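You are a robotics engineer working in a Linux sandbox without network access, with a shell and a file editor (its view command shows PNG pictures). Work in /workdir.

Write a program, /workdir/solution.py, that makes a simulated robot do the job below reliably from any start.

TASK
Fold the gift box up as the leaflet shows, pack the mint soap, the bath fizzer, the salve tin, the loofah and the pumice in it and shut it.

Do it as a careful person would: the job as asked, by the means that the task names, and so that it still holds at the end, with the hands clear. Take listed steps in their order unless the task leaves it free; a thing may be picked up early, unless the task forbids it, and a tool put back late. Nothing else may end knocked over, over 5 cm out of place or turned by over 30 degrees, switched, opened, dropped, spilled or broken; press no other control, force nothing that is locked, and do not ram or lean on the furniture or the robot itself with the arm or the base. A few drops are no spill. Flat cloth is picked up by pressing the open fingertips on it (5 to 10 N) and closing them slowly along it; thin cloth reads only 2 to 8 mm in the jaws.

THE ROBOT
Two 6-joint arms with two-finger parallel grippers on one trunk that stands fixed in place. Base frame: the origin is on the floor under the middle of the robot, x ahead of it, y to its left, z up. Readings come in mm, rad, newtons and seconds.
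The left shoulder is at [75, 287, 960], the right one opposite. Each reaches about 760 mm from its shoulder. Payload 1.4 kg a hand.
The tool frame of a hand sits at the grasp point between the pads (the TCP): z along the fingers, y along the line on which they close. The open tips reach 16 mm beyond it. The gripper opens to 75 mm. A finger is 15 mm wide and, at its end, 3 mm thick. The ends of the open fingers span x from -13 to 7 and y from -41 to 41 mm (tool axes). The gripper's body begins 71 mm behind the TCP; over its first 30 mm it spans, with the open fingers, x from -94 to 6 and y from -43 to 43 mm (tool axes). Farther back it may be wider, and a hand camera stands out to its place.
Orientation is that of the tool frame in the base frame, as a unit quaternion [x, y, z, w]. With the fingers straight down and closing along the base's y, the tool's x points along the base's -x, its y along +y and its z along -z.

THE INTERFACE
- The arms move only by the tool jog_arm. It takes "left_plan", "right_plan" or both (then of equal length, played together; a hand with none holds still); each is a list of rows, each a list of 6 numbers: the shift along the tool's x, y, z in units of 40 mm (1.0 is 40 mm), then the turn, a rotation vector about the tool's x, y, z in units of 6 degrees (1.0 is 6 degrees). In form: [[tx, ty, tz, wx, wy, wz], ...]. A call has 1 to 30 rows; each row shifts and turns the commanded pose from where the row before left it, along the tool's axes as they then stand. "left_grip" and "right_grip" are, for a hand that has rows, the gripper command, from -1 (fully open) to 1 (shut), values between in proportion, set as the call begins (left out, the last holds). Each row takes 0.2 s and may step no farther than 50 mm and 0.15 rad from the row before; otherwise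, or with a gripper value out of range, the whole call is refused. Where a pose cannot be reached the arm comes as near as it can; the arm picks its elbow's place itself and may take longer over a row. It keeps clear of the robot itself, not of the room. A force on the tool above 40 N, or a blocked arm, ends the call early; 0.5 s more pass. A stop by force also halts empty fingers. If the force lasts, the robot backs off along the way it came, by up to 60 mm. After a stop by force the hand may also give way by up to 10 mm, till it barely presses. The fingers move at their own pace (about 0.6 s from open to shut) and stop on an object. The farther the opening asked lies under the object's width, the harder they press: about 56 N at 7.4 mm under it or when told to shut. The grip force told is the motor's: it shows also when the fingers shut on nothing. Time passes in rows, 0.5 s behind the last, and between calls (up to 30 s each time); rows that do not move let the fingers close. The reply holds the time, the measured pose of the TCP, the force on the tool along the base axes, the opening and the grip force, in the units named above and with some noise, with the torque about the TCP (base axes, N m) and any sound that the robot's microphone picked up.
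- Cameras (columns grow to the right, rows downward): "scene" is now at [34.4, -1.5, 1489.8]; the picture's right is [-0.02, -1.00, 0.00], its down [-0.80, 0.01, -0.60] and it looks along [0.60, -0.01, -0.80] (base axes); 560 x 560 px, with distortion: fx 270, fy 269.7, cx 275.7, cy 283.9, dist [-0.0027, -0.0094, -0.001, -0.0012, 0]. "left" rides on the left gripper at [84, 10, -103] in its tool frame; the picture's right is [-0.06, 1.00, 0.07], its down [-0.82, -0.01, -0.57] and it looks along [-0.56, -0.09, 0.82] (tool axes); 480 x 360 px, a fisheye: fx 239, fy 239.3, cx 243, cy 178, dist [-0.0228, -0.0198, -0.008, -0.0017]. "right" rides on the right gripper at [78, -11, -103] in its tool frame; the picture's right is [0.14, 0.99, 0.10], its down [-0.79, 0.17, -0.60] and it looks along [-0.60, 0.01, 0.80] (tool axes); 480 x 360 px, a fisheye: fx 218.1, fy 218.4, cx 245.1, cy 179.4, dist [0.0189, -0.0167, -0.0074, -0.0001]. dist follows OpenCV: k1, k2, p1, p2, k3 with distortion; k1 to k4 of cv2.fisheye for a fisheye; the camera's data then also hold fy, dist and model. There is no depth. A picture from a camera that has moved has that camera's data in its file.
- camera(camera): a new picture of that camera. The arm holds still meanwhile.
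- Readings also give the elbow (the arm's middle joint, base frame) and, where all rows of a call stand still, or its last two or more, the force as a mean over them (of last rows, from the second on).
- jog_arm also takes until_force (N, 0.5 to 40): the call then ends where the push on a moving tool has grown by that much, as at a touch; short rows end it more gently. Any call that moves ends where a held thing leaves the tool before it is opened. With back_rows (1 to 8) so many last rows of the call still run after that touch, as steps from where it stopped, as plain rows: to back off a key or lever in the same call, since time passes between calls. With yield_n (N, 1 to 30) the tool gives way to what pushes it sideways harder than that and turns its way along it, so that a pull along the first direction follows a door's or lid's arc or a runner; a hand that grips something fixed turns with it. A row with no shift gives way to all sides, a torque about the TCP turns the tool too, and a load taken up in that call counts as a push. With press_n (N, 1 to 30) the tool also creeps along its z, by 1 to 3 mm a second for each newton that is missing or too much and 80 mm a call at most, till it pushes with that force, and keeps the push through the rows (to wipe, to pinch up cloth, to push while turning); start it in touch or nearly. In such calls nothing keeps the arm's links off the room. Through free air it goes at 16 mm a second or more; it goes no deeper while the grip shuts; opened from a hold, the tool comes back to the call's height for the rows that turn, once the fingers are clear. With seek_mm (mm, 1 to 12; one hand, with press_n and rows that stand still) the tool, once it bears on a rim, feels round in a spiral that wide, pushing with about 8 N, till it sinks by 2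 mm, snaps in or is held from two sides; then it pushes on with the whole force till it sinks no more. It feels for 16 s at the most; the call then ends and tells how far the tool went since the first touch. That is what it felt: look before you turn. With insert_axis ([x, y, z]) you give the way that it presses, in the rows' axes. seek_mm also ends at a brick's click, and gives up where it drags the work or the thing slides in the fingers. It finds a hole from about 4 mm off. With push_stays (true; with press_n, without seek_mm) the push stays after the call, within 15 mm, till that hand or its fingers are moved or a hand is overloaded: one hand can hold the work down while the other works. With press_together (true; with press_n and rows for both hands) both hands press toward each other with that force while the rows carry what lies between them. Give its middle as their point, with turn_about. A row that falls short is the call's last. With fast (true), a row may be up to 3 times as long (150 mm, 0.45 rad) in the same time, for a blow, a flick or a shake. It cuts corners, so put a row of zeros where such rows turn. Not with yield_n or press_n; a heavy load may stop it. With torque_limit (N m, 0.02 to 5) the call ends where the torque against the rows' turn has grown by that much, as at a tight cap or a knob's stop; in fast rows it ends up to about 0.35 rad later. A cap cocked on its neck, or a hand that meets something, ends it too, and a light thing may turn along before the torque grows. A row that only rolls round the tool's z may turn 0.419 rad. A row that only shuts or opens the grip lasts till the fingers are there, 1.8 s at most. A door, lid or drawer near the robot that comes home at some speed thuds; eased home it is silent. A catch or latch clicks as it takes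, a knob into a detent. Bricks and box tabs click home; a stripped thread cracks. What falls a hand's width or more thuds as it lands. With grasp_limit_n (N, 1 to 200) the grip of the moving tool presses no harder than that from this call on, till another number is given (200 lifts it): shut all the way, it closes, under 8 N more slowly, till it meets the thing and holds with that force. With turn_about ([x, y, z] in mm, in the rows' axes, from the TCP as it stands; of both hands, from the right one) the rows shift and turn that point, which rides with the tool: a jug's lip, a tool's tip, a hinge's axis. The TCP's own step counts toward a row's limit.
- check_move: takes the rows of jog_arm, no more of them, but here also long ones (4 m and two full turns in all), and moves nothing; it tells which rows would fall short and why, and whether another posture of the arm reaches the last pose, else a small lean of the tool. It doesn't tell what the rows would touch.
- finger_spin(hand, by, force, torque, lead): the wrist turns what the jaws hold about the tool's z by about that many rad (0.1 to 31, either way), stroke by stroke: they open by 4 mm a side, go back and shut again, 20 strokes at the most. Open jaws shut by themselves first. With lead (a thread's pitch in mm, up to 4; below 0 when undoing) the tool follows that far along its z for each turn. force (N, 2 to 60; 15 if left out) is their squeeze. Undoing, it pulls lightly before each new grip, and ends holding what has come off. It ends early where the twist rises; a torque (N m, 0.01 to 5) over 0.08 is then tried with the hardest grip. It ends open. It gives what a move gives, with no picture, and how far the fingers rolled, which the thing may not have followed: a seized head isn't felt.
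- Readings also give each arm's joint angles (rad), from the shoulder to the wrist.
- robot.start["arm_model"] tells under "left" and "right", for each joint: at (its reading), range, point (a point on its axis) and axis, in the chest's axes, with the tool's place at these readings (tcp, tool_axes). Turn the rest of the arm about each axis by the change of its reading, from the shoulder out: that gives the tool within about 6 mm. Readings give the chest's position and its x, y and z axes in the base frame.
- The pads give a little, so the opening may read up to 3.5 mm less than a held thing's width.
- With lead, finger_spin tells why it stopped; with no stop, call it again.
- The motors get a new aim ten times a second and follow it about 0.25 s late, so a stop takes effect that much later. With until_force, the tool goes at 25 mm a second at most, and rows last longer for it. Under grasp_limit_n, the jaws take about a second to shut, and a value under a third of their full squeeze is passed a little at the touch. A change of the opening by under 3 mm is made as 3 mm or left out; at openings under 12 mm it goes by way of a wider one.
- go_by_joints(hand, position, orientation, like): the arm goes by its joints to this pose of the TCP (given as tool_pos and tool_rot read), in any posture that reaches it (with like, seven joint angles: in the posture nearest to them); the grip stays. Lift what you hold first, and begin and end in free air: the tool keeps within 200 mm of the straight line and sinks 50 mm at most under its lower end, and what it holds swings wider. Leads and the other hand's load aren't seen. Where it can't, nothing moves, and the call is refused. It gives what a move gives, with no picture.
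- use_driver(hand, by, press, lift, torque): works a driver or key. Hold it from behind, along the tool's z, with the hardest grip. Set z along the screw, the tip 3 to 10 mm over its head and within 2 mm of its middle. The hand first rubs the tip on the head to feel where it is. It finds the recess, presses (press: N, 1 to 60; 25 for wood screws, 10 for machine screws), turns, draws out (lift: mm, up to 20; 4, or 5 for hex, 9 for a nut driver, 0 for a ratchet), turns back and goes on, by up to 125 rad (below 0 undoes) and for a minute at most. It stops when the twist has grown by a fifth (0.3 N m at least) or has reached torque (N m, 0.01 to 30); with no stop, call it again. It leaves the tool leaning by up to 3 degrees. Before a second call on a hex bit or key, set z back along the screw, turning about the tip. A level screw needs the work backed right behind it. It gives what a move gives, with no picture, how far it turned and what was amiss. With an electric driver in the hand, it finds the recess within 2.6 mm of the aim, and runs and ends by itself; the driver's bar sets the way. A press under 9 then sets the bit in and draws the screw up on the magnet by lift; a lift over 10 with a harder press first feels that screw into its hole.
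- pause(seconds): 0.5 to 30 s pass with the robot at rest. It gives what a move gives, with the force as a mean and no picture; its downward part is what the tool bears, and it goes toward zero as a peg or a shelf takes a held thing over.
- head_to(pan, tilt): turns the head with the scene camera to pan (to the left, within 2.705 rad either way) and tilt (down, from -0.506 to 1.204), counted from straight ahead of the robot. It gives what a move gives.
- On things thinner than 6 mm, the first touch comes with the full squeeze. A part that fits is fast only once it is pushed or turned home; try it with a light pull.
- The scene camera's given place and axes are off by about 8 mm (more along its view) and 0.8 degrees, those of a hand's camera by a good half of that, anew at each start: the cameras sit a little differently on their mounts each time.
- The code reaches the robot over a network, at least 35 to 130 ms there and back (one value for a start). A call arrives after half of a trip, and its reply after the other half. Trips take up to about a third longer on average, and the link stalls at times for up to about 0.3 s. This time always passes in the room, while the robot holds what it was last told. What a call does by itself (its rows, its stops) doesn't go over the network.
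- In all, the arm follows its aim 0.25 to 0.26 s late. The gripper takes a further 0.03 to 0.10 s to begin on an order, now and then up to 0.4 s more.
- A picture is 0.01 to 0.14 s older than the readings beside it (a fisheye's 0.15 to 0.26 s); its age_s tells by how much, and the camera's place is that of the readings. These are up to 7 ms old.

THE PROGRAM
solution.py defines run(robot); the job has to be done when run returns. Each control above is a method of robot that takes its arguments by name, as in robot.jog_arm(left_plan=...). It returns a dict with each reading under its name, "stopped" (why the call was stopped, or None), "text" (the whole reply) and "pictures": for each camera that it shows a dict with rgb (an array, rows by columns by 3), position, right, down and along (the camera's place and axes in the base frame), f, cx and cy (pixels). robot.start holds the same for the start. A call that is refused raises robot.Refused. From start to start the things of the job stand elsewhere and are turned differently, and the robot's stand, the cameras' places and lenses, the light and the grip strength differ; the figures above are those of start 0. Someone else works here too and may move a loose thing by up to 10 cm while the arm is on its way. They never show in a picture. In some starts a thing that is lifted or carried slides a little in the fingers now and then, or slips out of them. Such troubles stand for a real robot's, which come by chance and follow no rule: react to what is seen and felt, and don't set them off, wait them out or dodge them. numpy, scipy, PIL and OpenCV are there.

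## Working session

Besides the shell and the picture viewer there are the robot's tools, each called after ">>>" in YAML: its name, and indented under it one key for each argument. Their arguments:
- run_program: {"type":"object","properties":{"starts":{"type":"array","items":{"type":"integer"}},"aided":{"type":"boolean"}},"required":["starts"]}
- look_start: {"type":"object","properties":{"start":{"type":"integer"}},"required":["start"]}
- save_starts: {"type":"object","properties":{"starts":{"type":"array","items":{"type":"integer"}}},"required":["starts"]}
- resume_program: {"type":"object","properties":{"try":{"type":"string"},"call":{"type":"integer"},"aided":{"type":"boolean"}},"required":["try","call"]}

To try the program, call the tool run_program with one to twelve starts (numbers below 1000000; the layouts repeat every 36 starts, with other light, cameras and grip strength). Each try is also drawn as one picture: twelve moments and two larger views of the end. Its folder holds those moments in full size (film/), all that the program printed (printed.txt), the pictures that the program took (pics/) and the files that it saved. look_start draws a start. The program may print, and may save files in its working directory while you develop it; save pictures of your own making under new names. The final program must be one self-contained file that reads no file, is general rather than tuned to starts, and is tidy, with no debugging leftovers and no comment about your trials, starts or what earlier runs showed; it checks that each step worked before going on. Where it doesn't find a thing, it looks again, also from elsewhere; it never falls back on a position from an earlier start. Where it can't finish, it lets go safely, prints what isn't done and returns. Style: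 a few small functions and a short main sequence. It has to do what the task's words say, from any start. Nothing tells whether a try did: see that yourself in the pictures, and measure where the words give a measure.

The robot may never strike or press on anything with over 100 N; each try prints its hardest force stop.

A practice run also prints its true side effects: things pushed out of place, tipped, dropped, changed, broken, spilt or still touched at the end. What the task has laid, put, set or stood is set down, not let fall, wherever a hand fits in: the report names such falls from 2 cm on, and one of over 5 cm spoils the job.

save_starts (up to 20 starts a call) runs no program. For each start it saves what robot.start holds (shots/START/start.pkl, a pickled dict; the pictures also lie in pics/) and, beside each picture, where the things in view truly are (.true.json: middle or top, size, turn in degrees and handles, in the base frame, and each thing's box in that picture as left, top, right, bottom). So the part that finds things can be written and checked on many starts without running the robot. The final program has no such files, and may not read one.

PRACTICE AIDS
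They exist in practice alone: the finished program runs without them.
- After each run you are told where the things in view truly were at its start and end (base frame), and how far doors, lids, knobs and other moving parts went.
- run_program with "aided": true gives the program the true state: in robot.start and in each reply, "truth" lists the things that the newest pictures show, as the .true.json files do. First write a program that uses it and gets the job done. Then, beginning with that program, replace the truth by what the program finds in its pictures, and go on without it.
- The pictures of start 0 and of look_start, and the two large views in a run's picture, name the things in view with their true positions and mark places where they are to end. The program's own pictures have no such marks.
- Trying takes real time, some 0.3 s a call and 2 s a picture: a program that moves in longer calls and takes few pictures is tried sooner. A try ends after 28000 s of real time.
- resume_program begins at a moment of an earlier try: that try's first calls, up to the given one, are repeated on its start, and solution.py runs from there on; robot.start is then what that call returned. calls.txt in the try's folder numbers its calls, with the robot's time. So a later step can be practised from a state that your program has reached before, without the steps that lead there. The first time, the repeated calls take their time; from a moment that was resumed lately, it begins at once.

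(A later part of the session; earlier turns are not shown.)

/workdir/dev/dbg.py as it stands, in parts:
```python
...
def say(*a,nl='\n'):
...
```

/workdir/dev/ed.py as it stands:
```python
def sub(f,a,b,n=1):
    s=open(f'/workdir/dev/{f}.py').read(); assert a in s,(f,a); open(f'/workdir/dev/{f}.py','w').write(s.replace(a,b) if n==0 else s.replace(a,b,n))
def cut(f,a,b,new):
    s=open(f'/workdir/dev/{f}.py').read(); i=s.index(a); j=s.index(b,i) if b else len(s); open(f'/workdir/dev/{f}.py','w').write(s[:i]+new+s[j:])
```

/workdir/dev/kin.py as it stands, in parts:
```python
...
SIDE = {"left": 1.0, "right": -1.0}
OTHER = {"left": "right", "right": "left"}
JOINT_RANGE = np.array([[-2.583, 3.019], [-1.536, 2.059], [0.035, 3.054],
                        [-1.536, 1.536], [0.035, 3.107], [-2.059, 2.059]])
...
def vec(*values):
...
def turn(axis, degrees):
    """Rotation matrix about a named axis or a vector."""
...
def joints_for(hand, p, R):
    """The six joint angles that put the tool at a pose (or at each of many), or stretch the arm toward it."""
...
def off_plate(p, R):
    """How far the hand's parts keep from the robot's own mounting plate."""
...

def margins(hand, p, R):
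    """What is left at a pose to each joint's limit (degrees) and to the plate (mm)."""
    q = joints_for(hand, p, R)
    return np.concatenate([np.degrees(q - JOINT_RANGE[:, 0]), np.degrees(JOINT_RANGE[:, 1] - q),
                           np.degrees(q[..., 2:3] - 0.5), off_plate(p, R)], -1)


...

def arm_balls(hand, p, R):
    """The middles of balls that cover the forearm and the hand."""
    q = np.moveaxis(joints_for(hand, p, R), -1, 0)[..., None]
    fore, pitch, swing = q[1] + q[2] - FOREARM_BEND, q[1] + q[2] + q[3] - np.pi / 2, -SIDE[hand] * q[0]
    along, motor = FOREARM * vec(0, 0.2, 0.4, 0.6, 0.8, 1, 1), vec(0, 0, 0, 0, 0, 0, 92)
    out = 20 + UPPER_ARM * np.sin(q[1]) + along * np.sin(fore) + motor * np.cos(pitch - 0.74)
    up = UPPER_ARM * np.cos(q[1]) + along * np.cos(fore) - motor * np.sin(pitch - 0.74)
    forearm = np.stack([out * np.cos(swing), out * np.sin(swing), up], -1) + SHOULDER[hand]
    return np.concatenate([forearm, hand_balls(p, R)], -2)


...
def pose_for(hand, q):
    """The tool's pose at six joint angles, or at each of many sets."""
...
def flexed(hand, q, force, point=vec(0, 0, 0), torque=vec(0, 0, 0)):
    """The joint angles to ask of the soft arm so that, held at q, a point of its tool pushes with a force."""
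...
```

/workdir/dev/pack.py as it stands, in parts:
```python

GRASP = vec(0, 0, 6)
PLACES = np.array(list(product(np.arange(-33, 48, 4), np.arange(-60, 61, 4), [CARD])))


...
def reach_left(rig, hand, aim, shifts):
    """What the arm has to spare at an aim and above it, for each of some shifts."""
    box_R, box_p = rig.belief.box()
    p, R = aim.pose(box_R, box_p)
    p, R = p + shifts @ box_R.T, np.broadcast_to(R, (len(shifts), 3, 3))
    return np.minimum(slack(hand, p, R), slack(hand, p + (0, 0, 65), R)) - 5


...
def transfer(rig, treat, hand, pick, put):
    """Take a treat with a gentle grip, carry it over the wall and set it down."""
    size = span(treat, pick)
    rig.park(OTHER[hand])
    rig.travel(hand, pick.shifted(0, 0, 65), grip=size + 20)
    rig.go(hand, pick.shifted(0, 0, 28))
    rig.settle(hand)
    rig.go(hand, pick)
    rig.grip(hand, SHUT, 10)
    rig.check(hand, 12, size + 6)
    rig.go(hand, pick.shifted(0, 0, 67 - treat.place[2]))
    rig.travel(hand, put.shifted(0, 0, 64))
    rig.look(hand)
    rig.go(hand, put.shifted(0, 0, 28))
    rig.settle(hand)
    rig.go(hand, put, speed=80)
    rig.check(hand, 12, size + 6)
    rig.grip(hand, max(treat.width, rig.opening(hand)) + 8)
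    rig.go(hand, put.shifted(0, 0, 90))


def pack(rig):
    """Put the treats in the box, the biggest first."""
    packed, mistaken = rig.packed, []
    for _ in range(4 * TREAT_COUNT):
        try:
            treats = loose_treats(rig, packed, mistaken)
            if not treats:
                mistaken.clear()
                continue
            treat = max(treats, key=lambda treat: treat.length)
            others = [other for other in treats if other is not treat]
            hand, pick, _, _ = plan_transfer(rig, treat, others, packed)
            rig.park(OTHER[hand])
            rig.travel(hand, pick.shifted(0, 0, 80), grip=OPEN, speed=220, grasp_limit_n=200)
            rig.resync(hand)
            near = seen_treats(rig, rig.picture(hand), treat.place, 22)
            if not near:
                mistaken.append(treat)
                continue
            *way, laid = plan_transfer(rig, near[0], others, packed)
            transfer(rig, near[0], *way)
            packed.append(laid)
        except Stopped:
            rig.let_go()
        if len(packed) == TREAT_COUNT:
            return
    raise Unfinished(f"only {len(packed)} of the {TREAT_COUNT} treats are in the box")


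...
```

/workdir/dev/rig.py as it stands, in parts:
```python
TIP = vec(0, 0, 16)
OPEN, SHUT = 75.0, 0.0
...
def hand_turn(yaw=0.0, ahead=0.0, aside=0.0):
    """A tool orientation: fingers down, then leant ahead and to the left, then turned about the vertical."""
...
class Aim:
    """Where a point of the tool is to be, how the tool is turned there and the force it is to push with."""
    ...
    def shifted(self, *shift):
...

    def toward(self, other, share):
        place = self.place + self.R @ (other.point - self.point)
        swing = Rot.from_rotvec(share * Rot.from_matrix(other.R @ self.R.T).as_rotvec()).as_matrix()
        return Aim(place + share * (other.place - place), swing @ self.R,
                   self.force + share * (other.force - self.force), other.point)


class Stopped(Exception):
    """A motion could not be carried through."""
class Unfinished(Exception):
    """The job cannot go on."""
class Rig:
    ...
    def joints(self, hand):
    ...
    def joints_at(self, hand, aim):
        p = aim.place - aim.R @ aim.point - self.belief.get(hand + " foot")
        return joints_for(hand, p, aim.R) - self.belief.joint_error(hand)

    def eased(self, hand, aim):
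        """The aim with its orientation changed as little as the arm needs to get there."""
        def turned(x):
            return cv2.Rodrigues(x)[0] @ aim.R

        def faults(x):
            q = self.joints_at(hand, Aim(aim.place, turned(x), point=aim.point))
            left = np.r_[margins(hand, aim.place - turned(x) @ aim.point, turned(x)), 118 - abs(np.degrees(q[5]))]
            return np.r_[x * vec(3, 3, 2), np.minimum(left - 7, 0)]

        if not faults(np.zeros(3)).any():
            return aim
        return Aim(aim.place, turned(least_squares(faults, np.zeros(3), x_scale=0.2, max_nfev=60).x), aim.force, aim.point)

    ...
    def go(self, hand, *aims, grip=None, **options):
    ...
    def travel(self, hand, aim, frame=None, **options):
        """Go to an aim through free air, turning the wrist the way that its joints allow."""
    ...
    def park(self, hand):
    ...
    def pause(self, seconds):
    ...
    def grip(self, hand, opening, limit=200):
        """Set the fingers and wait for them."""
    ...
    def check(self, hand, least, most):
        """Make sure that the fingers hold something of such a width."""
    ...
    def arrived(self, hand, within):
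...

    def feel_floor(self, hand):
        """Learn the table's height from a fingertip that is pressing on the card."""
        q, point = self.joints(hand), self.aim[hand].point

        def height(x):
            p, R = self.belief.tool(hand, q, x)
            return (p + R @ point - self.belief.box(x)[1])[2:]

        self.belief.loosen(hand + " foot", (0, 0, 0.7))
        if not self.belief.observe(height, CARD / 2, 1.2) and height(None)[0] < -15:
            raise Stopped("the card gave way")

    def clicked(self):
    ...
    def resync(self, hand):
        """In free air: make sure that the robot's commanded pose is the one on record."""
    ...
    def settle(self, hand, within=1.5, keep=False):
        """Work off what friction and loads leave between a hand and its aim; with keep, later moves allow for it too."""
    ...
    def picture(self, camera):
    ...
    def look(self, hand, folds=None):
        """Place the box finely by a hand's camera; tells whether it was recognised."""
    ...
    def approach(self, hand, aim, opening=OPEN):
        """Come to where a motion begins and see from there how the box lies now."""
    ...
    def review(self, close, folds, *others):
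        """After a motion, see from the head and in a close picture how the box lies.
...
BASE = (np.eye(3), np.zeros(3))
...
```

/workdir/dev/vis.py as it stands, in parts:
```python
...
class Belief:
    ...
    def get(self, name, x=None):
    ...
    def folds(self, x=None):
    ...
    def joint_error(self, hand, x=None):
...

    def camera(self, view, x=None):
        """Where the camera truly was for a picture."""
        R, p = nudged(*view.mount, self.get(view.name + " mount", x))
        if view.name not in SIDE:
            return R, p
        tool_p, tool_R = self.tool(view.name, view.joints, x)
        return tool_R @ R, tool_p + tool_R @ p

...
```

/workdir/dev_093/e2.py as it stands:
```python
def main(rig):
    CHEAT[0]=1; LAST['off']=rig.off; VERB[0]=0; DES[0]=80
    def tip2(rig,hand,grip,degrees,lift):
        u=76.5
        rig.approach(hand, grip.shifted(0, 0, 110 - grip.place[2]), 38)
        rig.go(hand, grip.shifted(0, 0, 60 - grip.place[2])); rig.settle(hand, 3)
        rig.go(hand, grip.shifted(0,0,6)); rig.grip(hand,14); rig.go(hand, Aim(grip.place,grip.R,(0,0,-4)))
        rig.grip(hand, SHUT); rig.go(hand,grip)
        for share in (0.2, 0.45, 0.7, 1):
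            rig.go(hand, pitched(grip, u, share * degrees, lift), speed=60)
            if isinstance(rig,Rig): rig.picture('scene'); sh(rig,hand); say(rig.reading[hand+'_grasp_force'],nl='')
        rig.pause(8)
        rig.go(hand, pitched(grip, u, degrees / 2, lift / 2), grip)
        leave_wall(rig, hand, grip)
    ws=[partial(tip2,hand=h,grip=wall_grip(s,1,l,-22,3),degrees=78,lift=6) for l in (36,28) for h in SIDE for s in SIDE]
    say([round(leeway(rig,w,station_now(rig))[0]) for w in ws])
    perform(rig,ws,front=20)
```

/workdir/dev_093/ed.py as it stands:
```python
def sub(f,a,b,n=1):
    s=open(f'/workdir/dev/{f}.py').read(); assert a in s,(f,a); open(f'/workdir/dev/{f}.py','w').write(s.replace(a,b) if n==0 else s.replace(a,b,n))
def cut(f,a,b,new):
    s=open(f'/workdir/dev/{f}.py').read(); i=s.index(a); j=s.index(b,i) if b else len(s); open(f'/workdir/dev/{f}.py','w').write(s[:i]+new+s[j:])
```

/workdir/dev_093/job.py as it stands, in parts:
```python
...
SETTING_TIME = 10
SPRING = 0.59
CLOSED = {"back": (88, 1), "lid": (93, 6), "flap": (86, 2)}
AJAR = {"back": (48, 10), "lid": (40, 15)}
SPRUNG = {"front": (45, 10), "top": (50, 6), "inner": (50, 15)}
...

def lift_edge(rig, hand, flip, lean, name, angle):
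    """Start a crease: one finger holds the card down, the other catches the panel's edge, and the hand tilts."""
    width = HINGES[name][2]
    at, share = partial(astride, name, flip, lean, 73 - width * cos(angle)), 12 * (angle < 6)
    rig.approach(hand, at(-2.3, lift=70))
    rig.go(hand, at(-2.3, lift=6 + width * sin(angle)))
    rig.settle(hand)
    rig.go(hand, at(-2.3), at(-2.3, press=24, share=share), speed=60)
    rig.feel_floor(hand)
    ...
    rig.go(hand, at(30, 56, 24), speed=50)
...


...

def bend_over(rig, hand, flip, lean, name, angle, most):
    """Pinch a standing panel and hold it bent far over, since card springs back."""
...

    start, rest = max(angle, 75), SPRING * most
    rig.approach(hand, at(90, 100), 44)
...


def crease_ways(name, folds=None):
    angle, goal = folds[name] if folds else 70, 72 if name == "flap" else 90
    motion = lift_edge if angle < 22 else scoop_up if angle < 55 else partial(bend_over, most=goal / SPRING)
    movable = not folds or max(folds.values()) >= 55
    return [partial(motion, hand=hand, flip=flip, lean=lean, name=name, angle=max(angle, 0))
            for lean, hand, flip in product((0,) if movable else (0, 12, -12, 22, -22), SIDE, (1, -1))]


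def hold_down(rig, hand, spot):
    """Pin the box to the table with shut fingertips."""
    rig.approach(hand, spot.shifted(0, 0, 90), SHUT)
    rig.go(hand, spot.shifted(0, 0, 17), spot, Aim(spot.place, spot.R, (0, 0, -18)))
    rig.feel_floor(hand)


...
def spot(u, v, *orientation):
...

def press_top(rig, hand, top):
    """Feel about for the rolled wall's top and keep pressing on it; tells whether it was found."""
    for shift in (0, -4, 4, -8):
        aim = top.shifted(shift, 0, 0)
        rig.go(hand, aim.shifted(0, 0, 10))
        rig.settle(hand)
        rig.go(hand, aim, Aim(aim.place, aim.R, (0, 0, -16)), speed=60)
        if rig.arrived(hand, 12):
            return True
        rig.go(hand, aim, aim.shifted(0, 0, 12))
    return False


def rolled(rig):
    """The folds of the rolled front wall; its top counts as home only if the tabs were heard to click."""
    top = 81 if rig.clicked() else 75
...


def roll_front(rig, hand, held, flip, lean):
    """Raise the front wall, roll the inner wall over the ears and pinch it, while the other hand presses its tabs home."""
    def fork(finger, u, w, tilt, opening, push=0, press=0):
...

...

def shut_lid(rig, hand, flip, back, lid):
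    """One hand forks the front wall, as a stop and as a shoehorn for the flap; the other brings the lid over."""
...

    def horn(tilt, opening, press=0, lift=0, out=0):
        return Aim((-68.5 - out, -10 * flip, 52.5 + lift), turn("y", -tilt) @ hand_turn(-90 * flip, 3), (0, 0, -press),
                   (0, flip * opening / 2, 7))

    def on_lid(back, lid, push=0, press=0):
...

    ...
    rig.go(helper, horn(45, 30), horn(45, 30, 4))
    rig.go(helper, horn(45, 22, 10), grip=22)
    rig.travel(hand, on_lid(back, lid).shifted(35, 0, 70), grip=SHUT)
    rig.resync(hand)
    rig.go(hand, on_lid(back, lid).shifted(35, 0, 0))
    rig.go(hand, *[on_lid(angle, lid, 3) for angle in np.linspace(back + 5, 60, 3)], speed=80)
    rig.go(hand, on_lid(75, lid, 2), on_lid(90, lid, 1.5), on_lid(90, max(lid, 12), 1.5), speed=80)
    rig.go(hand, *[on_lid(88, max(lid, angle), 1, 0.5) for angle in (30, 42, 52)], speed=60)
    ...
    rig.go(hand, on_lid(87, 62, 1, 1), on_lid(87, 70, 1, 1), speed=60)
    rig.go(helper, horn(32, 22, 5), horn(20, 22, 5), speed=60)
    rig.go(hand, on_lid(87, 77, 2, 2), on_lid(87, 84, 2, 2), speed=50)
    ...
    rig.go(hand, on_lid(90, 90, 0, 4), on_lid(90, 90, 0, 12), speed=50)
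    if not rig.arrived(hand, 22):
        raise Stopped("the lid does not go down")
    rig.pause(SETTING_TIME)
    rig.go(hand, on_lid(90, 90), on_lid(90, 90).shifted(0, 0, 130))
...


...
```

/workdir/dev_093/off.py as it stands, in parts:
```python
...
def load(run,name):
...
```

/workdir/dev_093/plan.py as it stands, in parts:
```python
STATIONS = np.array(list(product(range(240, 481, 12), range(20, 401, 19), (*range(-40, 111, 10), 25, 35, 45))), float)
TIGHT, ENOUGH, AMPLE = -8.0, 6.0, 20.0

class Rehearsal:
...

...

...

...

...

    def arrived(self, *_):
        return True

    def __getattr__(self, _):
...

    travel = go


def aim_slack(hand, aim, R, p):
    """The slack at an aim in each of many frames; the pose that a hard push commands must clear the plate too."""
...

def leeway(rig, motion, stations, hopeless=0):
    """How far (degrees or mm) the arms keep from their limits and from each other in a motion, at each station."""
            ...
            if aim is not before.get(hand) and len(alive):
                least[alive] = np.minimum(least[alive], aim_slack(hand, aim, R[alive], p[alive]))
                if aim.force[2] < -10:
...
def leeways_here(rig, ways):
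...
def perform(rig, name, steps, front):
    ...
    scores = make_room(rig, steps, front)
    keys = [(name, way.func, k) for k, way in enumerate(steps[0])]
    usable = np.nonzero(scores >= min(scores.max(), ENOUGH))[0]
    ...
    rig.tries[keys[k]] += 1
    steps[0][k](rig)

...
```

```bash
cd /workdir; grep -h -o "[0-9]*x[0-9]* y[0-9]* s[0-9.]* lean[0-9]* loof" runs/09*/log.txt | cut -d' ' -f1 | tr '\n' ' '; grep -n "slack(\|margins(" dev/{kin,vis,find,rig,plan,job,pack,main}.py | cut -c1-60; cat > /tmp/e.py <<'EOF'
exec(open('/workdir/dev/ed.py').read())
cut('kin','def margins','def arm_balls','''def margins(q, p, R):
    """What is left at a pose, with its joint angles q, to each joint's limit (degrees) and to the plate (mm)."""
    return np.concatenate([np.degrees(q - JOINT_RANGE[:, 0]), np.degrees(JOINT_RANGE[:, 1] - q),
                           np.degrees(q[..., 2:3] - 0.5), off_plate(p, R)], -1)


''')
sub('vis','''    def camera(self, view''','''    def joints(self, hand, p, R):
        """The joint readings at which the tool truly has a pose."""
        return joints_for(hand, p - self.get(hand + " foot"), R) - self.joint_error(hand)

    def slack(self, hand, p, R):
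        return margins(self.joints(hand, p, R), p, R).min(-1)

    def camera(self, view''')
cut('rig','''        p = aim.place - aim.R @ aim.point - self.belief''','''    def eased''','''        return self.belief.joints(hand, *aim.pose(*BASE))

''')
cut('rig','''            q = self.joints_at(hand, Aim(aim.place, turned(x)''','''        if not faults''','''            pose = aim.place - turned(x) @ aim.point, turned(x)
            return np.r_[x * vec(3, 3, 2), np.minimum(margins(self.belief.joints(hand, *pose), *pose) - 5, 0)]

''')
cut('plan','def aim_slack','def leeway','''def aim_slack(belief, hand, aim, R, p):
    """The slack at an aim in each of many frames; the pose that a hard push commands must clear the plate too."""
    pose = aim.pose(R, p)
    if np.linalg.norm(aim.force) < 10:
        return belief.slack(hand, *pose)
    command = pose_for(hand, flexed(hand, belief.joints(hand, *pose), R @ aim.force, aim.point))
    return np.minimum(belief.slack(hand, *pose), off_plate(*command).min(-1) + 4)


''')
sub('plan','aim_slack(hand, aim, R[alive]','aim_slack(rig.belief, hand, aim, R[alive]')
sub('pack','np.minimum(slack(hand, p, R), slack(hand, p + (0, 0, 65), R)) - 5','np.minimum(*(rig.belief.slack(hand, p + (0, 0, lift), R) for lift in (0, 65))) - 4')
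sub('plan','-8.0, 6.0, 20.0','-8.0, 5.0, 20.0')
open('/workdir/dev/e2.py','w').write('''def main(rig):
    global SETTING_TIME
    VERB[0]=0; DES[0]=80
    for name,most,SETTING_TIME in (('left wing',152,30),('left wing',152,10),('left wing',160,10),('left wing',160,30)):
        f=rig.belief.folds(); ways=[partial(bend_over,most=most,hand=h,flip=fl,lean=0,name=name,angle=f[name]) for h in SIDE for fl in (1,-1)]
        sc=leeways_here(rig,ways); say(most,SETTING_TIME,sc.max().round()); ways[sc.argmax()](rig); say('max',max(e['folds'][name] for e in TRACE[-8:]),[np.round(e['F']) for e in TRACE[-6:-3]],nl='')
''')
EOF
python3 /tmp/e.py; grep "bend" runs/094_start4/log.txt | cut -c1-40; python3 dev/mk.py e2 94_4 $(grep "bend L lw" runs/094_start4/log.txt | cut -d' ' -f1)
```

```text
51x51 55x55 51x51 51x51 47x47 47x47 55x55 dev/kin.py:79:def margins(hand, p, R):
dev/kin.py:86:def slack(hand, p, R):
dev/kin.py:87:    return margins(hand, p, R).min(-1)
dev/rig.py:88:            left = np.r_[margins(hand, aim.pla
dev/plan.py:33:def aim_slack(hand, aim, R, p):
dev/plan.py:37:        return slack(hand, *pose)
dev/plan.py:39:    return np.minimum(slack(hand, *pose), off
dev/plan.py:50:                least[alive] = np.minimum(lea
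dev/pack.py:28:    return np.minimum(slack(hand, p, R), slac
153 bend L ls > ls=88 lfe=-14 lbe=-14 
171 bend L rs > rs=88 rfe=-14 rbe=-14 
478 bend L lw > lw=90 
553 bend L rw > rw=90 
627 bend L flap > flap=72 rs=90 
094_start4 call 478
```

>>> resume_program:
  try: "094_start4"
  call: 478
  aided: true

```text
start 4: the program ran to its end; ended at 909 s after 73 calls; force stops 0; side effects: none; picture: runs/095_start4/film.png
truly, at the start (base frame, mm): gift box middle [402.0, 112.0, 734.0], turned -85.0 degrees; mint soap middle [329.0, -206.0, 751.0], turned 18.0 degrees; gift box inside top [403.0, 112.0, 735.0], turned -85.0 degrees; bath fizzer middle [431.0, -239.0, 753.0], turned -47.0 degrees; salve tin middle [373.0, -111.0, 752.0], turned -178.0 degrees; loofah middle [464.0, -149.0, 754.0]; pumice middle [510.0, -245.0, 751.0], turned 14.0 degrees; treats board middle [430.0, -203.0, 737.0], turned 66.0 degrees; gift box inner wall middle [246.0, 98.0, 734.0], turned to -0.0 degrees (shut 90.0, open 0.0); gift box wall top middle [273.0, 100.0, 734.0], turned to -0.0 degrees (shut 90.0, open 0.0); gift box front wall middle [301.0, 103.0, 734.0], turned to -0.0 degrees (shut 90.0, open 0.0); gift box right front ear middle [311.0, -18.0, 734.0], turned to -0.0 degrees (shut 90.0, open 0.0); gift box left front ear middle [289.0, 223.0, 734.0], turned to -0.0 degrees (shut 90.0, open 0.0); gift box right side middle [413.0, -9.0, 734.0], turned to 0.0 degrees (shut 90.0, open 0.0); gift box left side middle [391.0, 232.0, 734.0], turned to 0.0 degrees (shut 90.0, open 0.0); gift box back wall middle [503.0, 121.0, 734.0], turned to -0.0 degrees (shut 90.0, open 0.0)
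truly, at the end (base frame, mm): gift box middle [257.0, 264.0, 734.0], turned -90.0 degrees; mint soap middle [329.0, -206.0, 751.0], turned 18.0 degrees; gift box inside top [259.0, 264.0, 735.0], turned -90.0 degrees; bath fizzer middle [431.0, -239.0, 753.0], turned -47.0 degrees; salve tin middle [373.0, -111.0, 752.0], turned -178.0 degrees; loofah middle [464.0, -149.0, 754.0]; pumice middle [510.0, -245.0, 751.0], turned 14.0 degrees; gift box left side middle [257.0, 361.0, 758.0], turned to 90.1 degrees (shut 90.0, open 0.0); gift box left back ear middle [330.0, 333.0, 758.0], turned to 91.1 degrees (shut 90.0, open 0.0); gift box wall top middle [183.0, 264.0, 783.0], turned to 84.0 degrees (shut 90.0, open 0.0); gift box left lid wing middle [457.0, 354.0, 752.0], turned to 94.2 degrees (shut 90.0, open 0.0); gift box back wall middle [358.0, 264.0, 734.0], turned to 0.0 degrees (shut 90.0, open 0.0); treats board middle [430.0, -203.0, 737.0], turned 66.0 degrees; gift box right back ear middle [327.0, 195.0, 758.0], turned to 94.9 degrees (shut 90.0, open 0.0); gift box lid middle [454.0, 263.0, 734.0], turned to -0.0 degrees (shut 90.0, open 0.0); gift box right side middle [257.0, 167.0, 758.0], turned to 89.7 degrees (shut 90.0, open 0.0)
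truly, parts that move: gift box inner wall turns from 90 (shut) to 0 (open) degrees: -0 at the start, -0 to 110.4 on the way, 95.1 at the end; gift box wall top turns from 90 (shut) to 0 (open) degrees: -0 at the start, -0.2 to 97.3 on the way, 84 at the end; gift box front wall turns from 90 (shut) to 0 (open) degrees: -0 at the start, -0 to 90.2 on the way, 89.4 at the end; gift box right front ear turns from 90 (shut) to 0 (open) degrees: -0 at the start, -29.1 to 154.5 on the way, 89.6 at the end; gift box left front ear turns from 90 (shut) to 0 (open) degrees: -0 at the start, -29.9 to 138.7 on the way, 89.6 at the end; gift box right side turns from 90 (shut) to 0 (open) degrees: 0 at the start, 0 to 148.5 on the way, 89.7 at the end; gift box left side turns from 90 (shut) to 0 (open) degrees: 0 at the start, 0 to 148.7 on the way, 90.1 at the end; gift box back wall turns from 90 (shut) to 0 (open) degrees: -0 at the start, -1.4 to 1.2 on the way, 0 at the end
```

```bash
cd /workdir; dev/L 1 v
```

```text
##### 095_start4 
152 30 19.0 > front=89 top=84 inner=95/99 ls=90 lfe=90 lbe=91/97 lw=90 rs=90 rfe=90 rbe=95/101 max 150.7 [array([4., 1., -0.]), array([-1., 0., 2.]), array([-3., 2., 5.])] 
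152 10 18.0 > max 150.5 [array([-3., 0., -0.]), array([-0., -0., 1.]), array([0., -0., 6.])] 
160 10 1.0 > lw=94 max 157.2 [array([-1., -1., -0.]), array([-1., -1., 2.]), array([-8., 4., 8.])] 
160 30 -1.0 > max 157.0 [array([4., 0., 0.]), array([-6., -0., 2.]), array([-8., 5., 9.])] 
```

```bash
cd /workdir; cat > /tmp/e.py <<'EOF'
exec(open('/workdir/dev/ed.py').read())
cut('job','def crease_ways','def hold_down','''def crease_ways(name, folds=None):
    angle = folds[name] if folds else 70
    motion = lift_edge if angle < 22 else scoop_up if angle < 55 else bend_over
    movable = not folds or max(folds.values()) >= 55
    leans = (0, 10, -10) if motion is bend_over else (0,) if movable else (0, 12, -12, 22, -22)
    return [partial(motion, hand=hand, flip=flip, lean=lean, name=name, angle=max(angle, 0))
            for lean, hand, flip in product(leans, SIDE, (1, -1))]


''')
sub('job','name, angle, most):','name, angle):')
sub('job','    start, rest = max(angle, 75), SPRING * most','    most = OVERBEND[name.split()[-1]]\n    start, rest = max(angle, 75), SPRING * most')
sub('job','SPRING = 0.59\n','SPRING = 0.59\nOVERBEND = {"side": 152.5, "wing": 157, "flap": 122}\n')
cut('job','def press_top','def rolled','''def press_top(rig, hand, top):
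    """Feel about for the rolled wall's top and keep pressing on it; tells whether it was found."""
    for shift in (0, -4, 4, -8):
        aim = top.shifted(shift, 0, 0)
        rig.go(hand, aim.shifted(0, 0, 10))
        rig.settle(hand)
        rig.go(hand, aim, aim.pressing(16), speed=60)
        if rig.arrived(hand, 12):
            rig.go(hand, aim.pressing(16 if rig.clicked() else 23), speed=60)
            return True
        rig.go(hand, aim, aim.shifted(0, 0, 12))
    return False


''')
sub('rig','''    def toward(self''','''    def pressing(self, force):
        return Aim(self.place, self.R, (0, 0, -force), self.point)

    def toward(self''')
sub('job','Aim(spot.place, spot.R, (0, 0, -18))','spot.pressing(18)')
sub('plan','''    def arrived(self, *_):
        return True
''','''    def arrived(self, *_):
        return True
''')
sub('plan','    travel = go\n','    travel, clicked = go, arrived\n')
cut('job','def roll_front','def shut_lid','''def fork(flip, lean, finger, u, w, tilt, opening, push=0, press=0):
    """An aim across the front wall for the outer fingertip (-1), the inner one (1) or their middle."""
    across = finger * opening / 2 + 2 * (finger > 0)
    return Aim((u, 45 * flip, w), hand_turn(-90 * flip, lean, flip * tilt), (push, 0, -press), TIP + (0, flip * across, 0))


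def pinch_home(rig, hand, held, flip, lean):
    """Pinch the rolled wall together while the other hand presses its tabs home."""
    helper, top, middle = OTHER[hand], Aim((-72, -65 * flip, 53), held.R), partial(fork, flip, lean, 0, -72)
    rig.go(hand, middle(8, 1, 0))
    rig.grip(hand, SHUT)
    rig.go(helper, held, held.shifted(0, -20 * flip, 70), top.shifted(0, 0, 18))
    rig.check(hand, 5.5, 20)
    rig.look(helper, rolled(rig))
    rig.grip(hand, SHUT, 9)
    press_top(rig, helper, top)
    rig.grip(hand, 30)
    rig.go(helper, top, top.shifted(0, -40 * flip, 60))
    rig.park(helper)
    rig.go(hand, middle(110, 0, 0))
    rig.review(rig.picture(hand), rolled(rig))


def roll_front(rig, hand, held, flip, lean):
    """Raise the front wall, roll the inner wall over the ears and lock it."""
    outer, inner = (partial(fork, flip, lean, finger) for finger in (-1, 1))
    hold_down(rig, OTHER[hand], held)
    rig.travel(hand, outer(-150, 110, 0, OPEN).shifted(0, 140 * flip, 0), grip=OPEN)
    rig.approach(hand, outer(-181, 110, 0, OPEN))
    rig.go(hand, outer(-181, 14, 2, OPEN))
    rig.go(hand, outer(-168, 22, 10, OPEN, 2), outer(-148, 42, 20, OPEN, 3), outer(-118, 56, 22, OPEN, 3), speed=80)
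    rig.go(hand, outer(-98, 65, 15, 50, 2), outer(-80, 68, 12, 50, 2.5), grip=50)
    rig.pause(3)
    rig.go(hand, outer(-135, 52, 15, 50), outer(-160, 75, 5, 50), outer(-160, 115, 0, 50))
    rig.go(hand, inner(-155, 115, 0, 0), inner(-155, 62, 0, 0), grip=SHUT)
    rig.go(hand, inner(-135, 68, 10, 0, 1), speed=80)
    rig.go(hand, inner(-105, 83, 18, 42, 2), inner(-75, 88, 25, 42, 3), inner(-55, 82, 30, 42, 6, 3),
           inner(-42, 68, 30, 42, 3, 6), inner(-40, 53, 20, 42, 0, 7), speed=80, grip=42)
    rig.go(hand, outer(-82, 30, 8, 42, 0, 8), outer(-81, 18, 3, 42, 0, 6), speed=80)
    rig.grip(hand, 27)
    rig.go(hand, outer(-80, 8, 0, 27, 1, 6))
    pinch_home(rig, hand, held, flip, lean)


def roll_ways(name, folds=None, motion=roll_front):
    return [partial(motion, hand=hand, flip=flip, lean=lean, held=spot(25, -10 * flip, yaw * flip, ahead, 34 * flip))
            for lean in (10, 22, 33) for hand, flip in SIDE.items() for yaw, ahead in ((10, 10), (45, -10), (105, 20), (-30, -5))]


def pinch_again(rig, hand, held, flip, lean):
    above = fork(flip, lean, 0, -68, 110, 0, 0)
    rig.approach(OTHER[hand], held.shifted(0, 0, 90), SHUT)
    rig.go(OTHER[hand], held)
    rig.travel(hand, above.shifted(-60, 140 * flip, 0))
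    rig.approach(hand, above, 50)
    pinch_home(rig, hand, held, flip, lean)


def lock_tabs(rig, hand, top):
    """Press the tabs home; if no top is felt, the wall may have sprung open."""
    rig.approach(hand, top.shifted(0, 0, 50), SHUT)
    others = [] if press_top(rig, hand, top) else [SPRUNG]
    rig.go(hand, top, top.shifted(0, 0, 60))
    rig.review(rig.picture(hand), rolled(rig), *others)


def lock_ways(name, folds=None):
    return [partial(lock_tabs, hand=hand, top=Aim((-71, 0, 53), hand_turn(yaw, ahead)))
            for ahead, yaw, hand in product((0, 15), (0, -40, 40), SIDE)] + roll_ways(name, motion=pinch_again)


''')
cut('plan','''    keys = [(name''','''    steps[0][k](rig)''','''    keys = [[(name, way.func), (name, way.func, k)] for k, way in enumerate(steps[0])]
    usable = np.nonzero(scores >= min(scores.max(), ENOUGH))[0]
    k = max(usable, key=lambda k: min(scores[k], 2 * ENOUGH) - 0.01 * k - AMPLE * sum(rig.tries[key] for key in keys[k]))
    rig.tries.update(keys[k])
''')
# shut
sub('job','''    def horn(tilt, opening, press=0, lift=0, out=0):
        return Aim((-68.5 - out, -10 * flip, 52.5 + lift), turn("y", -tilt) @ hand_turn(-90 * flip, 3), (0, 0, -press),''','''    def horn(tilt, opening, press=0, push=0, lift=0, out=0):
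        return Aim((-68.5 - out, -10 * flip, 52.5 + lift), turn("y", -tilt) @ hand_turn(-90 * flip, 3), (push, 0, -press),''')
sub('job','horn(45, 22, 10), grip=22)','horn(45, 22, 9, 2), grip=22, grasp_limit_n=7)')
sub('job','''    rig.travel(hand, on_lid(back, lid).shifted(35, 0, 70), grip=SHUT)
    rig.resync(hand)
    rig.go(hand, on_lid(back, lid).shifted(35, 0, 0))
    rig.go(hand, *[on_lid(angle, lid, 3) for angle in np.linspace(back + 5, 60, 3)], speed=80)
''','''    below = on_lid(max(back - 10, 9), lid)
    rig.travel(hand, below.shifted(35, 0, 105), grip=SHUT, grasp_limit_n=200)
    rig.resync(hand)
    rig.go(hand, below.shifted(35, 0, 0))
    rig.go(hand, below, *[on_lid(angle, lid, 3) for angle in np.linspace(back + 2, 60, 3)], speed=80)
''')
sub('job','''    rig.go(helper, horn(32, 22, 5), horn(20, 22, 5), speed=60)''','''    rig.check_place(hand, 28)
    rig.go(helper, horn(32, 22, 5), horn(20, 22, 5), speed=60)''')
sub('job','''    if not rig.arrived(hand, 22):
        raise Stopped("the lid does not go down")
''','''    rig.check_place(hand, 22)
''')
sub('rig','''    def feel_floor(self''','''    def check_place(self, hand, within):
        if not self.arrived(hand, within):
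            raise Stopped("something is in the way")

    def feel_floor(self''')
# pack
cut('pack','''    rig.go(hand, put.shifted(0, 0, 28))
    rig.settle(hand)
    rig.go(hand, put, speed=80)''','def pack(','''    set_down(rig, hand, put, size)


def set_down(rig, hand, put, size):
    """Let go of a treat on the box's floor, widely if it was squashed, and feel that the fingers come up empty."""
    spare = 16 if rig.opening(hand) < 0.6 * size else 8
    for opening in (max(size * (spare > 8), rig.opening(hand)) + spare, OPEN):
        rig.go(hand, put.shifted(0, 0, 28))
        rig.settle(hand)
        rig.go(hand, put, speed=80)
        rig.check(hand, 12, size + 6)
        rig.grip(hand, opening)
        rig.go(hand, put.shifted(0, 0, 64))
        rig.grip(hand, SHUT, 10)
        if rig.opening(hand) < 8:
            return rig.go(hand, put.shifted(0, 0, 90))
    raise Unfinished("a treat sticks to the fingers")


''')
EOF
python3 /tmp/e.py; python3 - <<'EOF'
import pickle,glob
for r in ['091_start14','092_start11','093_start12','094_start34','094_start4','094_start6']:
    T=pickle.load(open(f'/workdir/runs/{r}/trace.pkl','rb')); L=[l for l in open(f'/workdir/runs/{r}/log.txt') if ' take ' in l]
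    import re
    o=[]
    for l in L:
        n=int(l.split()[0]); e=[e for e in T if e['n']>n]; w=[x['w'] for x in e if 'put, speed' in x['at'][1]][0]; m=re.search(r'(\d+x\d+).*lean\d+ (\w+)',l); o.append(f'{m[2]} {m[1]} {e[0]["w"]-20:.0f}>{w:.0f}')
    print(r,*o,sep='; ')
EOF
```

```text
091_start14; mint 53x35 35>35; pumi 53x35 35>37; loof 51x51 51>25; bath 47x47 47>42; salv 41x41 41>46; salv 53x35 44>46
092_start11; mint 53x35 35>34; pumi 53x35 35>37; loof 55x55 54>23; bath 47x47 47>46; salv 47x47 47>45
093_start12; mint 58x38 38>37; pumi 58x38 38>39; loof 51x51 51>24; bath 47x47 47>44; salv 44x44 44>42
094_start34; pumi 58x38 38>42; mint 53x35 35>35; loof 47x47 47>22; bath 63x42 42>43; salv 41x41 41>40
094_start4; mint 53x35 35>36; pumi 63x42 42>43; bath 44x44 44>43; loof 47x47 47>23; salv 44x44 44>46
094_start6; mint 63x42 42>39; pumi 53x35 35>38; pumi 53x35 35>38; salv 41x41 41>45; bath 51x51 51>46; loof 55x55 55>23
```

```bash
cd /workdir; cat > /tmp/e.py <<'EOF'
exec(open('/workdir/dev/ed.py').read())
cut('pack','    spare = 16 if','        rig.go(hand, put.shifted(0, 0, 28))','''    squashed = rig.opening(hand) < 0.6 * size
    for opening in (WIDEST_TREAT + 7 if squashed else rig.opening(hand) + 9, OPEN):
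''')
sub('pack','GRASP = vec(0, 0, 6)\n','GRASP = vec(0, 0, 6)\nWIDEST_TREAT = 57\n')
EOF
python3 /tmp/e.py; python3 dev/mk.py e1
```

```text
(no output)
```

>>> run_program:
  starts: [34,2,4,8]
  aided: true

```text
start 34: the program ran to its end; ended at 1535 s after 999 calls; force stops 1, the hardest at 40 N; side effects: none; picture: runs/096_start34/film.png
truly, at the start (base frame, mm): gift box middle [465.0, 56.0, 744.0], turned -57.0 degrees; mint soap middle [430.0, -377.0, 762.0], turned 23.0 degrees; gift box inside top [466.0, 57.0, 746.0], turned -57.0 degrees; bath fizzer middle [486.0, -283.0, 764.0], turned -124.0 degrees; salve tin middle [357.0, -352.0, 763.0], turned 91.0 degrees; loofah middle [375.0, -271.0, 765.0]; pumice middle [433.0, -217.0, 763.0], turned 95.0 degrees; gift box inner wall middle [334.0, -31.0, 744.0], turned to -0.0 degrees (shut 90.0, open 0.0); gift box wall top middle [357.0, -16.0, 744.0], turned to -0.0 degrees (shut 90.0, open 0.0); gift box left front ear middle [313.0, 100.0, 744.0], turned to -0.0 degrees (shut 90.0, open 0.0); gift box front wall middle [381.0, 0.0, 744.0], turned to -0.0 degrees (shut 90.0, open 0.0); treats board middle [437.0, -298.0, 748.0], turned 162.0 degrees; gift box left side middle [398.0, 157.0, 744.0], turned to 0.0 degrees (shut 90.0, open 0.0); gift box right front ear middle [446.0, -102.0, 744.0], turned to -0.0 degrees (shut 90.0, open 0.0); gift box right side middle [532.0, -45.0, 744.0], turned to 0.0 degrees (shut 90.0, open 0.0); gift box left back ear middle [482.0, 212.0, 744.0], turned to 0.0 degrees (shut 90.0, open 0.0)
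truly, at the end (base frame, mm): gift box middle [361.0, 77.0, 744.0], turned -2.0 degrees; gift box inside top [361.0, 79.0, 746.0], turned -2.0 degrees; bath fizzer middle [404.0, 109.0, 758.0], turned -33.0 degrees; pumice middle [309.0, 51.0, 756.0], turned -4.0 degrees; treats board middle [437.0, -298.0, 748.0], turned 162.0 degrees; gift box left back ear middle [294.0, 153.0, 769.0], turned to 89.5 degrees (shut 90.0, open 0.0); gift box back wall middle [363.0, 155.0, 769.0], turned to 87.6 degrees (shut 90.0, open 0.0)
truly, parts that move: gift box inner wall turns from 90 (shut) to 0 (open) degrees: -0 at the start, -0 to 110 on the way, 97.2 at the end; gift box wall top turns from 90 (shut) to 0 (open) degrees: -0 at the start, -0 to 98.1 on the way, 81.9 at the end; gift box left front ear turns from 90 (shut) to 0 (open) degrees: -0 at the start, -27.8 to 157.4 on the way, 89.6 at the end; gift box front wall turns from 90 (shut) to 0 (open) degrees: -0 at the start, -0 to 90.5 on the way, 89.5 at the end; gift box left side turns from 90 (shut) to 0 (open) degrees: 0 at the start, 0 to 148.1 on the way, 90.3 at the end; gift box right front ear turns from 90 (shut) to 0 (open) degrees: -0 at the start, -28 to 154.9 on the way, 89.6 at the end; gift box right side turns from 90 (shut) to 0 (open) degrees: 0 at the start, 0 to 148.3 on the way, 90.5 at the end; gift box left back ear turns from 90 (shut) to 0 (open) degrees: 0 at the start, -28 to 160.9 on the way, 89.5 at the end

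start 2: the program ran to its end; ended at 1270 s after 803 calls; force stops 1, the hardest at 40 N; side effects: none; picture: runs/096_start2/film.png
truly, at the start (base frame, mm): gift box middle [379.0, 145.0, 742.0], turned -111.0 degrees; mint soap middle [353.0, -230.0, 760.0], turned 152.0 degrees; gift box inside top [380.0, 144.0, 744.0], turned -111.0 degrees; bath fizzer middle [297.0, -160.0, 761.0], turned 50.0 degrees; salve tin middle [320.0, -274.0, 761.0], turned 171.0 degrees; loofah middle [273.0, -221.0, 762.0]; pumice middle [221.0, -177.0, 760.0], turned 79.0 degrees; gift box right side middle [334.0, 32.0, 742.0], turned to 0.0 degrees (shut 90.0, open 0.0); gift box right front ear middle [239.0, 69.0, 742.0], turned to -0.0 degrees (shut 90.0, open 0.0); gift box right back ear middle [428.0, -5.0, 742.0], turned to 0.0 degrees (shut 90.0, open 0.0); treats board middle [277.0, -213.0, 745.0], turned -114.0 degrees; gift box front wall middle [284.0, 182.0, 742.0], turned to -0.0 degrees (shut 90.0, open 0.0); gift box wall top middle [258.0, 192.0, 742.0], turned to -0.0 degrees (shut 90.0, open 0.0); gift box inner wall middle [233.0, 202.0, 742.0], turned to -0.0 degrees (shut 90.0, open 0.0); gift box back wall middle [473.0, 107.0, 742.0], turned to -0.0 degrees (shut 90.0, open 0.0); gift box right lid wing middle [525.0, -32.0, 742.0], turned to 0.0 degrees (shut 90.0, open 0.0)
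truly, at the end (base frame, mm): gift box middle [358.0, 65.0, 742.0], turned -12.0 degrees; mint soap middle [300.0, 46.0, 754.0], turned -158.0 degrees; gift box inside top [359.0, 67.0, 744.0], turned -12.0 degrees; bath fizzer middle [352.0, 33.0, 755.0], turned -155.0 degrees; salve tin middle [304.0, 103.0, 755.0], turned 158.0 degrees; loofah middle [385.0, 96.0, 756.0]; pumice middle [404.0, 24.0, 754.0], turned 138.0 degrees; treats board middle [277.0, -213.0, 745.0], turned -114.0 degrees; gift box left back ear middle [306.0, 151.0, 766.0], turned to 89.5 degrees (shut 90.0, open 0.0)
truly, parts that move: gift box right side turns from 90 (shut) to 0 (open) degrees: 0 at the start, 0 to 147.7 on the way, 90.5 at the end; gift box right front ear turns from 90 (shut) to 0 (open) degrees: -0 at the start, -27.8 to 156.5 on the way, 89.6 at the end; gift box right back ear turns from 90 (shut) to 0 (open) degrees: 0 at the start, -27.8 to 160 on the way, 90 at the end; gift box front wall turns from 90 (shut) to 0 (open) degrees: -0 at the start, -0 to 90.2 on the way, 89.5 at the end; gift box wall top turns from 90 (shut) to 0 (open) degrees: -0 at the start, -0 to 97.9 on the way, 94.4 at the end; gift box inner wall turns from 90 (shut) to 0 (open) degrees: -0 at the start, -0 to 108.3 on the way, 84.8 at the end; gift box back wall turns from 90 (shut) to 0 (open) degrees: -0 at the start, -1.4 to 84.6 on the way, 83.2 at the end; gift box right lid wing turns from 90 (shut) to 0 (open) degrees: 0 at the start, 0 to 155.7 on the way, 92.4 at the end

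start 4: the program ran to its end; ended at 1114 s after 725 calls; force stops 0; side effects: none; picture: runs/096_start4/film.png
truly, at the start (base frame, mm): gift box middle [402.0, 112.0, 734.0], turned -85.0 degrees; mint soap middle [329.0, -206.0, 751.0], turned 18.0 degrees; gift box inside top [403.0, 112.0, 735.0], turned -85.0 degrees; bath fizzer middle [431.0, -239.0, 753.0], turned -47.0 degrees; salve tin middle [373.0, -111.0, 752.0], turned -178.0 degrees; loofah middle [464.0, -149.0, 754.0]; pumice middle [510.0, -245.0, 751.0], turned 14.0 degrees; treats board middle [430.0, -203.0, 737.0], turned 66.0 degrees; gift box inner wall middle [246.0, 98.0, 734.0], turned to -0.0 degrees (shut 90.0, open 0.0); gift box wall top middle [273.0, 100.0, 734.0], turned to -0.0 degrees (shut 90.0, open 0.0); gift box front wall middle [301.0, 103.0, 734.0], turned to -0.0 degrees (shut 90.0, open 0.0); gift box right front ear middle [311.0, -18.0, 734.0], turned to -0.0 degrees (shut 90.0, open 0.0); gift box left front ear middle [289.0, 223.0, 734.0], turned to -0.0 degrees (shut 90.0, open 0.0); gift box right side middle [413.0, -9.0, 734.0], turned to 0.0 degrees (shut 90.0, open 0.0); gift box left side middle [391.0, 232.0, 734.0], turned to 0.0 degrees (shut 90.0, open 0.0); gift box back wall middle [503.0, 121.0, 734.0], turned to -0.0 degrees (shut 90.0, open 0.0)
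truly, at the end (base frame, mm): gift box middle [343.0, 98.0, 734.0], turned -21.0 degrees; mint soap middle [329.0, -206.0, 751.0], turned 18.0 degrees; gift box inside top [343.0, 100.0, 735.0], turned -21.0 degrees; bath fizzer middle [431.0, -239.0, 753.0], turned -47.0 degrees; salve tin middle [373.0, -111.0, 752.0], turned -178.0 degrees; loofah middle [464.0, -149.0, 754.0]; pumice middle [510.0, -245.0, 751.0], turned 14.0 degrees; gift box left lid wing middle [330.0, 318.0, 752.0], turned to 92.8 degrees (shut 90.0, open 0.0); gift box lid flap middle [442.0, 355.0, 753.0], turned to 71.4 degrees (shut 90.0, open 0.0); treats board middle [430.0, -203.0, 737.0], turned 66.0 degrees; gift box lid middle [414.0, 282.0, 734.0], turned to 0.0 degrees (shut 90.0, open 0.0); gift box left back ear middle [305.0, 192.0, 758.0], turned to 90.1 degrees (shut 90.0, open 0.0); gift box right lid wing middle [500.0, 252.0, 752.0], turned to 92.8 degrees (shut 90.0, open 0.0); gift box back wall middle [379.0, 193.0, 734.0], turned to -0.0 degrees (shut 90.0, open 0.0)
truly, parts that move: gift box inner wall turns from 90 (shut) to 0 (open) degrees: -0 at the start, -0 to 109.2 on the way, 97.1 at the end; gift box wall top turns from 90 (shut) to 0 (open) degrees: -0 at the start, -0.2 to 97.3 on the way, 82 at the end; gift box front wall turns from 90 (shut) to 0 (open) degrees: -0 at the start, -0.7 to 89.9 on the way, 89.5 at the end; gift box right front ear turns from 90 (shut) to 0 (open) degrees: -0 at the start, -27.8 to 154.7 on the way, 89.6 at the end; gift box left front ear turns from 90 (shut) to 0 (open) degrees: -0 at the start, -29.5 to 138.5 on the way, 89.6 at the end; gift box right side turns from 90 (shut) to 0 (open) degrees: 0 at the start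, 0 to 148.1 on the way, 89.7 at the end; gift box left side turns from 90 (shut) to 0 (open) degrees: 0 at the start, 0 to 148.6 on the way, 90.1 at the end; gift box back wall turns from 90 (shut) to 0 (open) degrees: -0 at the start, -1.4 to 0.3 on the way, -0 at the end

start 8: the program ran to its end; ended at 1223 s after 787 calls; force stops 0; side effects: none; picture: runs/096_start8/film.png
truly, at the start (base frame, mm): gift box middle [442.0, 176.0, 734.0], turned -93.0 degrees; mint soap middle [480.0, -63.0, 753.0], turned 162.0 degrees; gift box inside top [443.0, 176.0, 735.0], turned -93.0 degrees; bath fizzer middle [496.0, -145.0, 753.0], turned 100.0 degrees; salve tin middle [392.0, -132.0, 753.0], turned 64.0 degrees; loofah middle [448.0, -213.0, 754.0]; pumice middle [363.0, -236.0, 753.0], turned 46.0 degrees; gift box right front ear middle [332.0, 61.0, 734.0], turned to -0.0 degrees (shut 90.0, open 0.0); gift box wall top middle [313.0, 183.0, 734.0], turned to -0.0 degrees (shut 90.0, open 0.0); gift box front wall middle [340.0, 182.0, 734.0], turned to -0.0 degrees (shut 90.0, open 0.0); gift box inner wall middle [285.0, 185.0, 734.0], turned to -0.0 degrees (shut 90.0, open 0.0); gift box right side middle [435.0, 55.0, 734.0], turned to 0.0 degrees (shut 90.0, open 0.0); gift box left front ear middle [346.0, 302.0, 734.0], turned to -0.0 degrees (shut 90.0, open 0.0); treats board middle [431.0, -165.0, 737.0], turned -53.0 degrees; gift box left side middle [448.0, 297.0, 734.0], turned to 0.0 degrees (shut 90.0, open 0.0); gift box right back ear middle [535.0, 49.0, 734.0], turned to 0.0 degrees (shut 90.0, open 0.0)
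truly, at the end (base frame, mm): gift box middle [356.0, 78.0, 734.0], turned -11.0 degrees; mint soap middle [301.0, 62.0, 746.0], turned -159.0 degrees; bath fizzer middle [303.0, 122.0, 747.0], turned 90.0 degrees; salve tin middle [420.0, 116.0, 746.0], turned 113.0 degrees; pumice middle [402.0, 40.0, 746.0], turned 136.0 degrees; treats board middle [431.0, -165.0, 737.0], turned -53.0 degrees; gift box left back ear middle [303.0, 163.0, 758.0], turned to 89.5 degrees (shut 90.0, open 0.0)
truly, parts that move: gift box right front ear turns from 90 (shut) to 0 (open) degrees: -0 at the start, -28.5 to 152.2 on the way, 89.6 at the end; gift box wall top turns from 90 (shut) to 0 (open) degrees: -0 at the start, -0 to 98.1 on the way, 81.4 at the end; gift box front wall turns from 90 (shut) to 0 (open) degrees: -0 at the start, -0 to 90.5 on the way, 89.5 at the end; gift box inner wall turns from 90 (shut) to 0 (open) degrees: -0 at the start, -0 to 108.9 on the way, 97.6 at the end; gift box right side turns from 90 (shut) to 0 (open) degrees: 0 at the start, 0 to 148.4 on the way, 90.5 at the end; gift box left front ear turns from 90 (shut) to 0 (open) degrees: -0 at the start, -27.8 to 142.9 on the way, 89.6 at the end; gift box left side turns from 90 (shut) to 0 (open) degrees: 0 at the start, 0 to 147.9 on the way, 91.3 at the end; gift box right back ear turns from 90 (shut) to 0 (open) degrees: 0 at the start, -29 to 155.7 on the way, 87.5 at the end
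```

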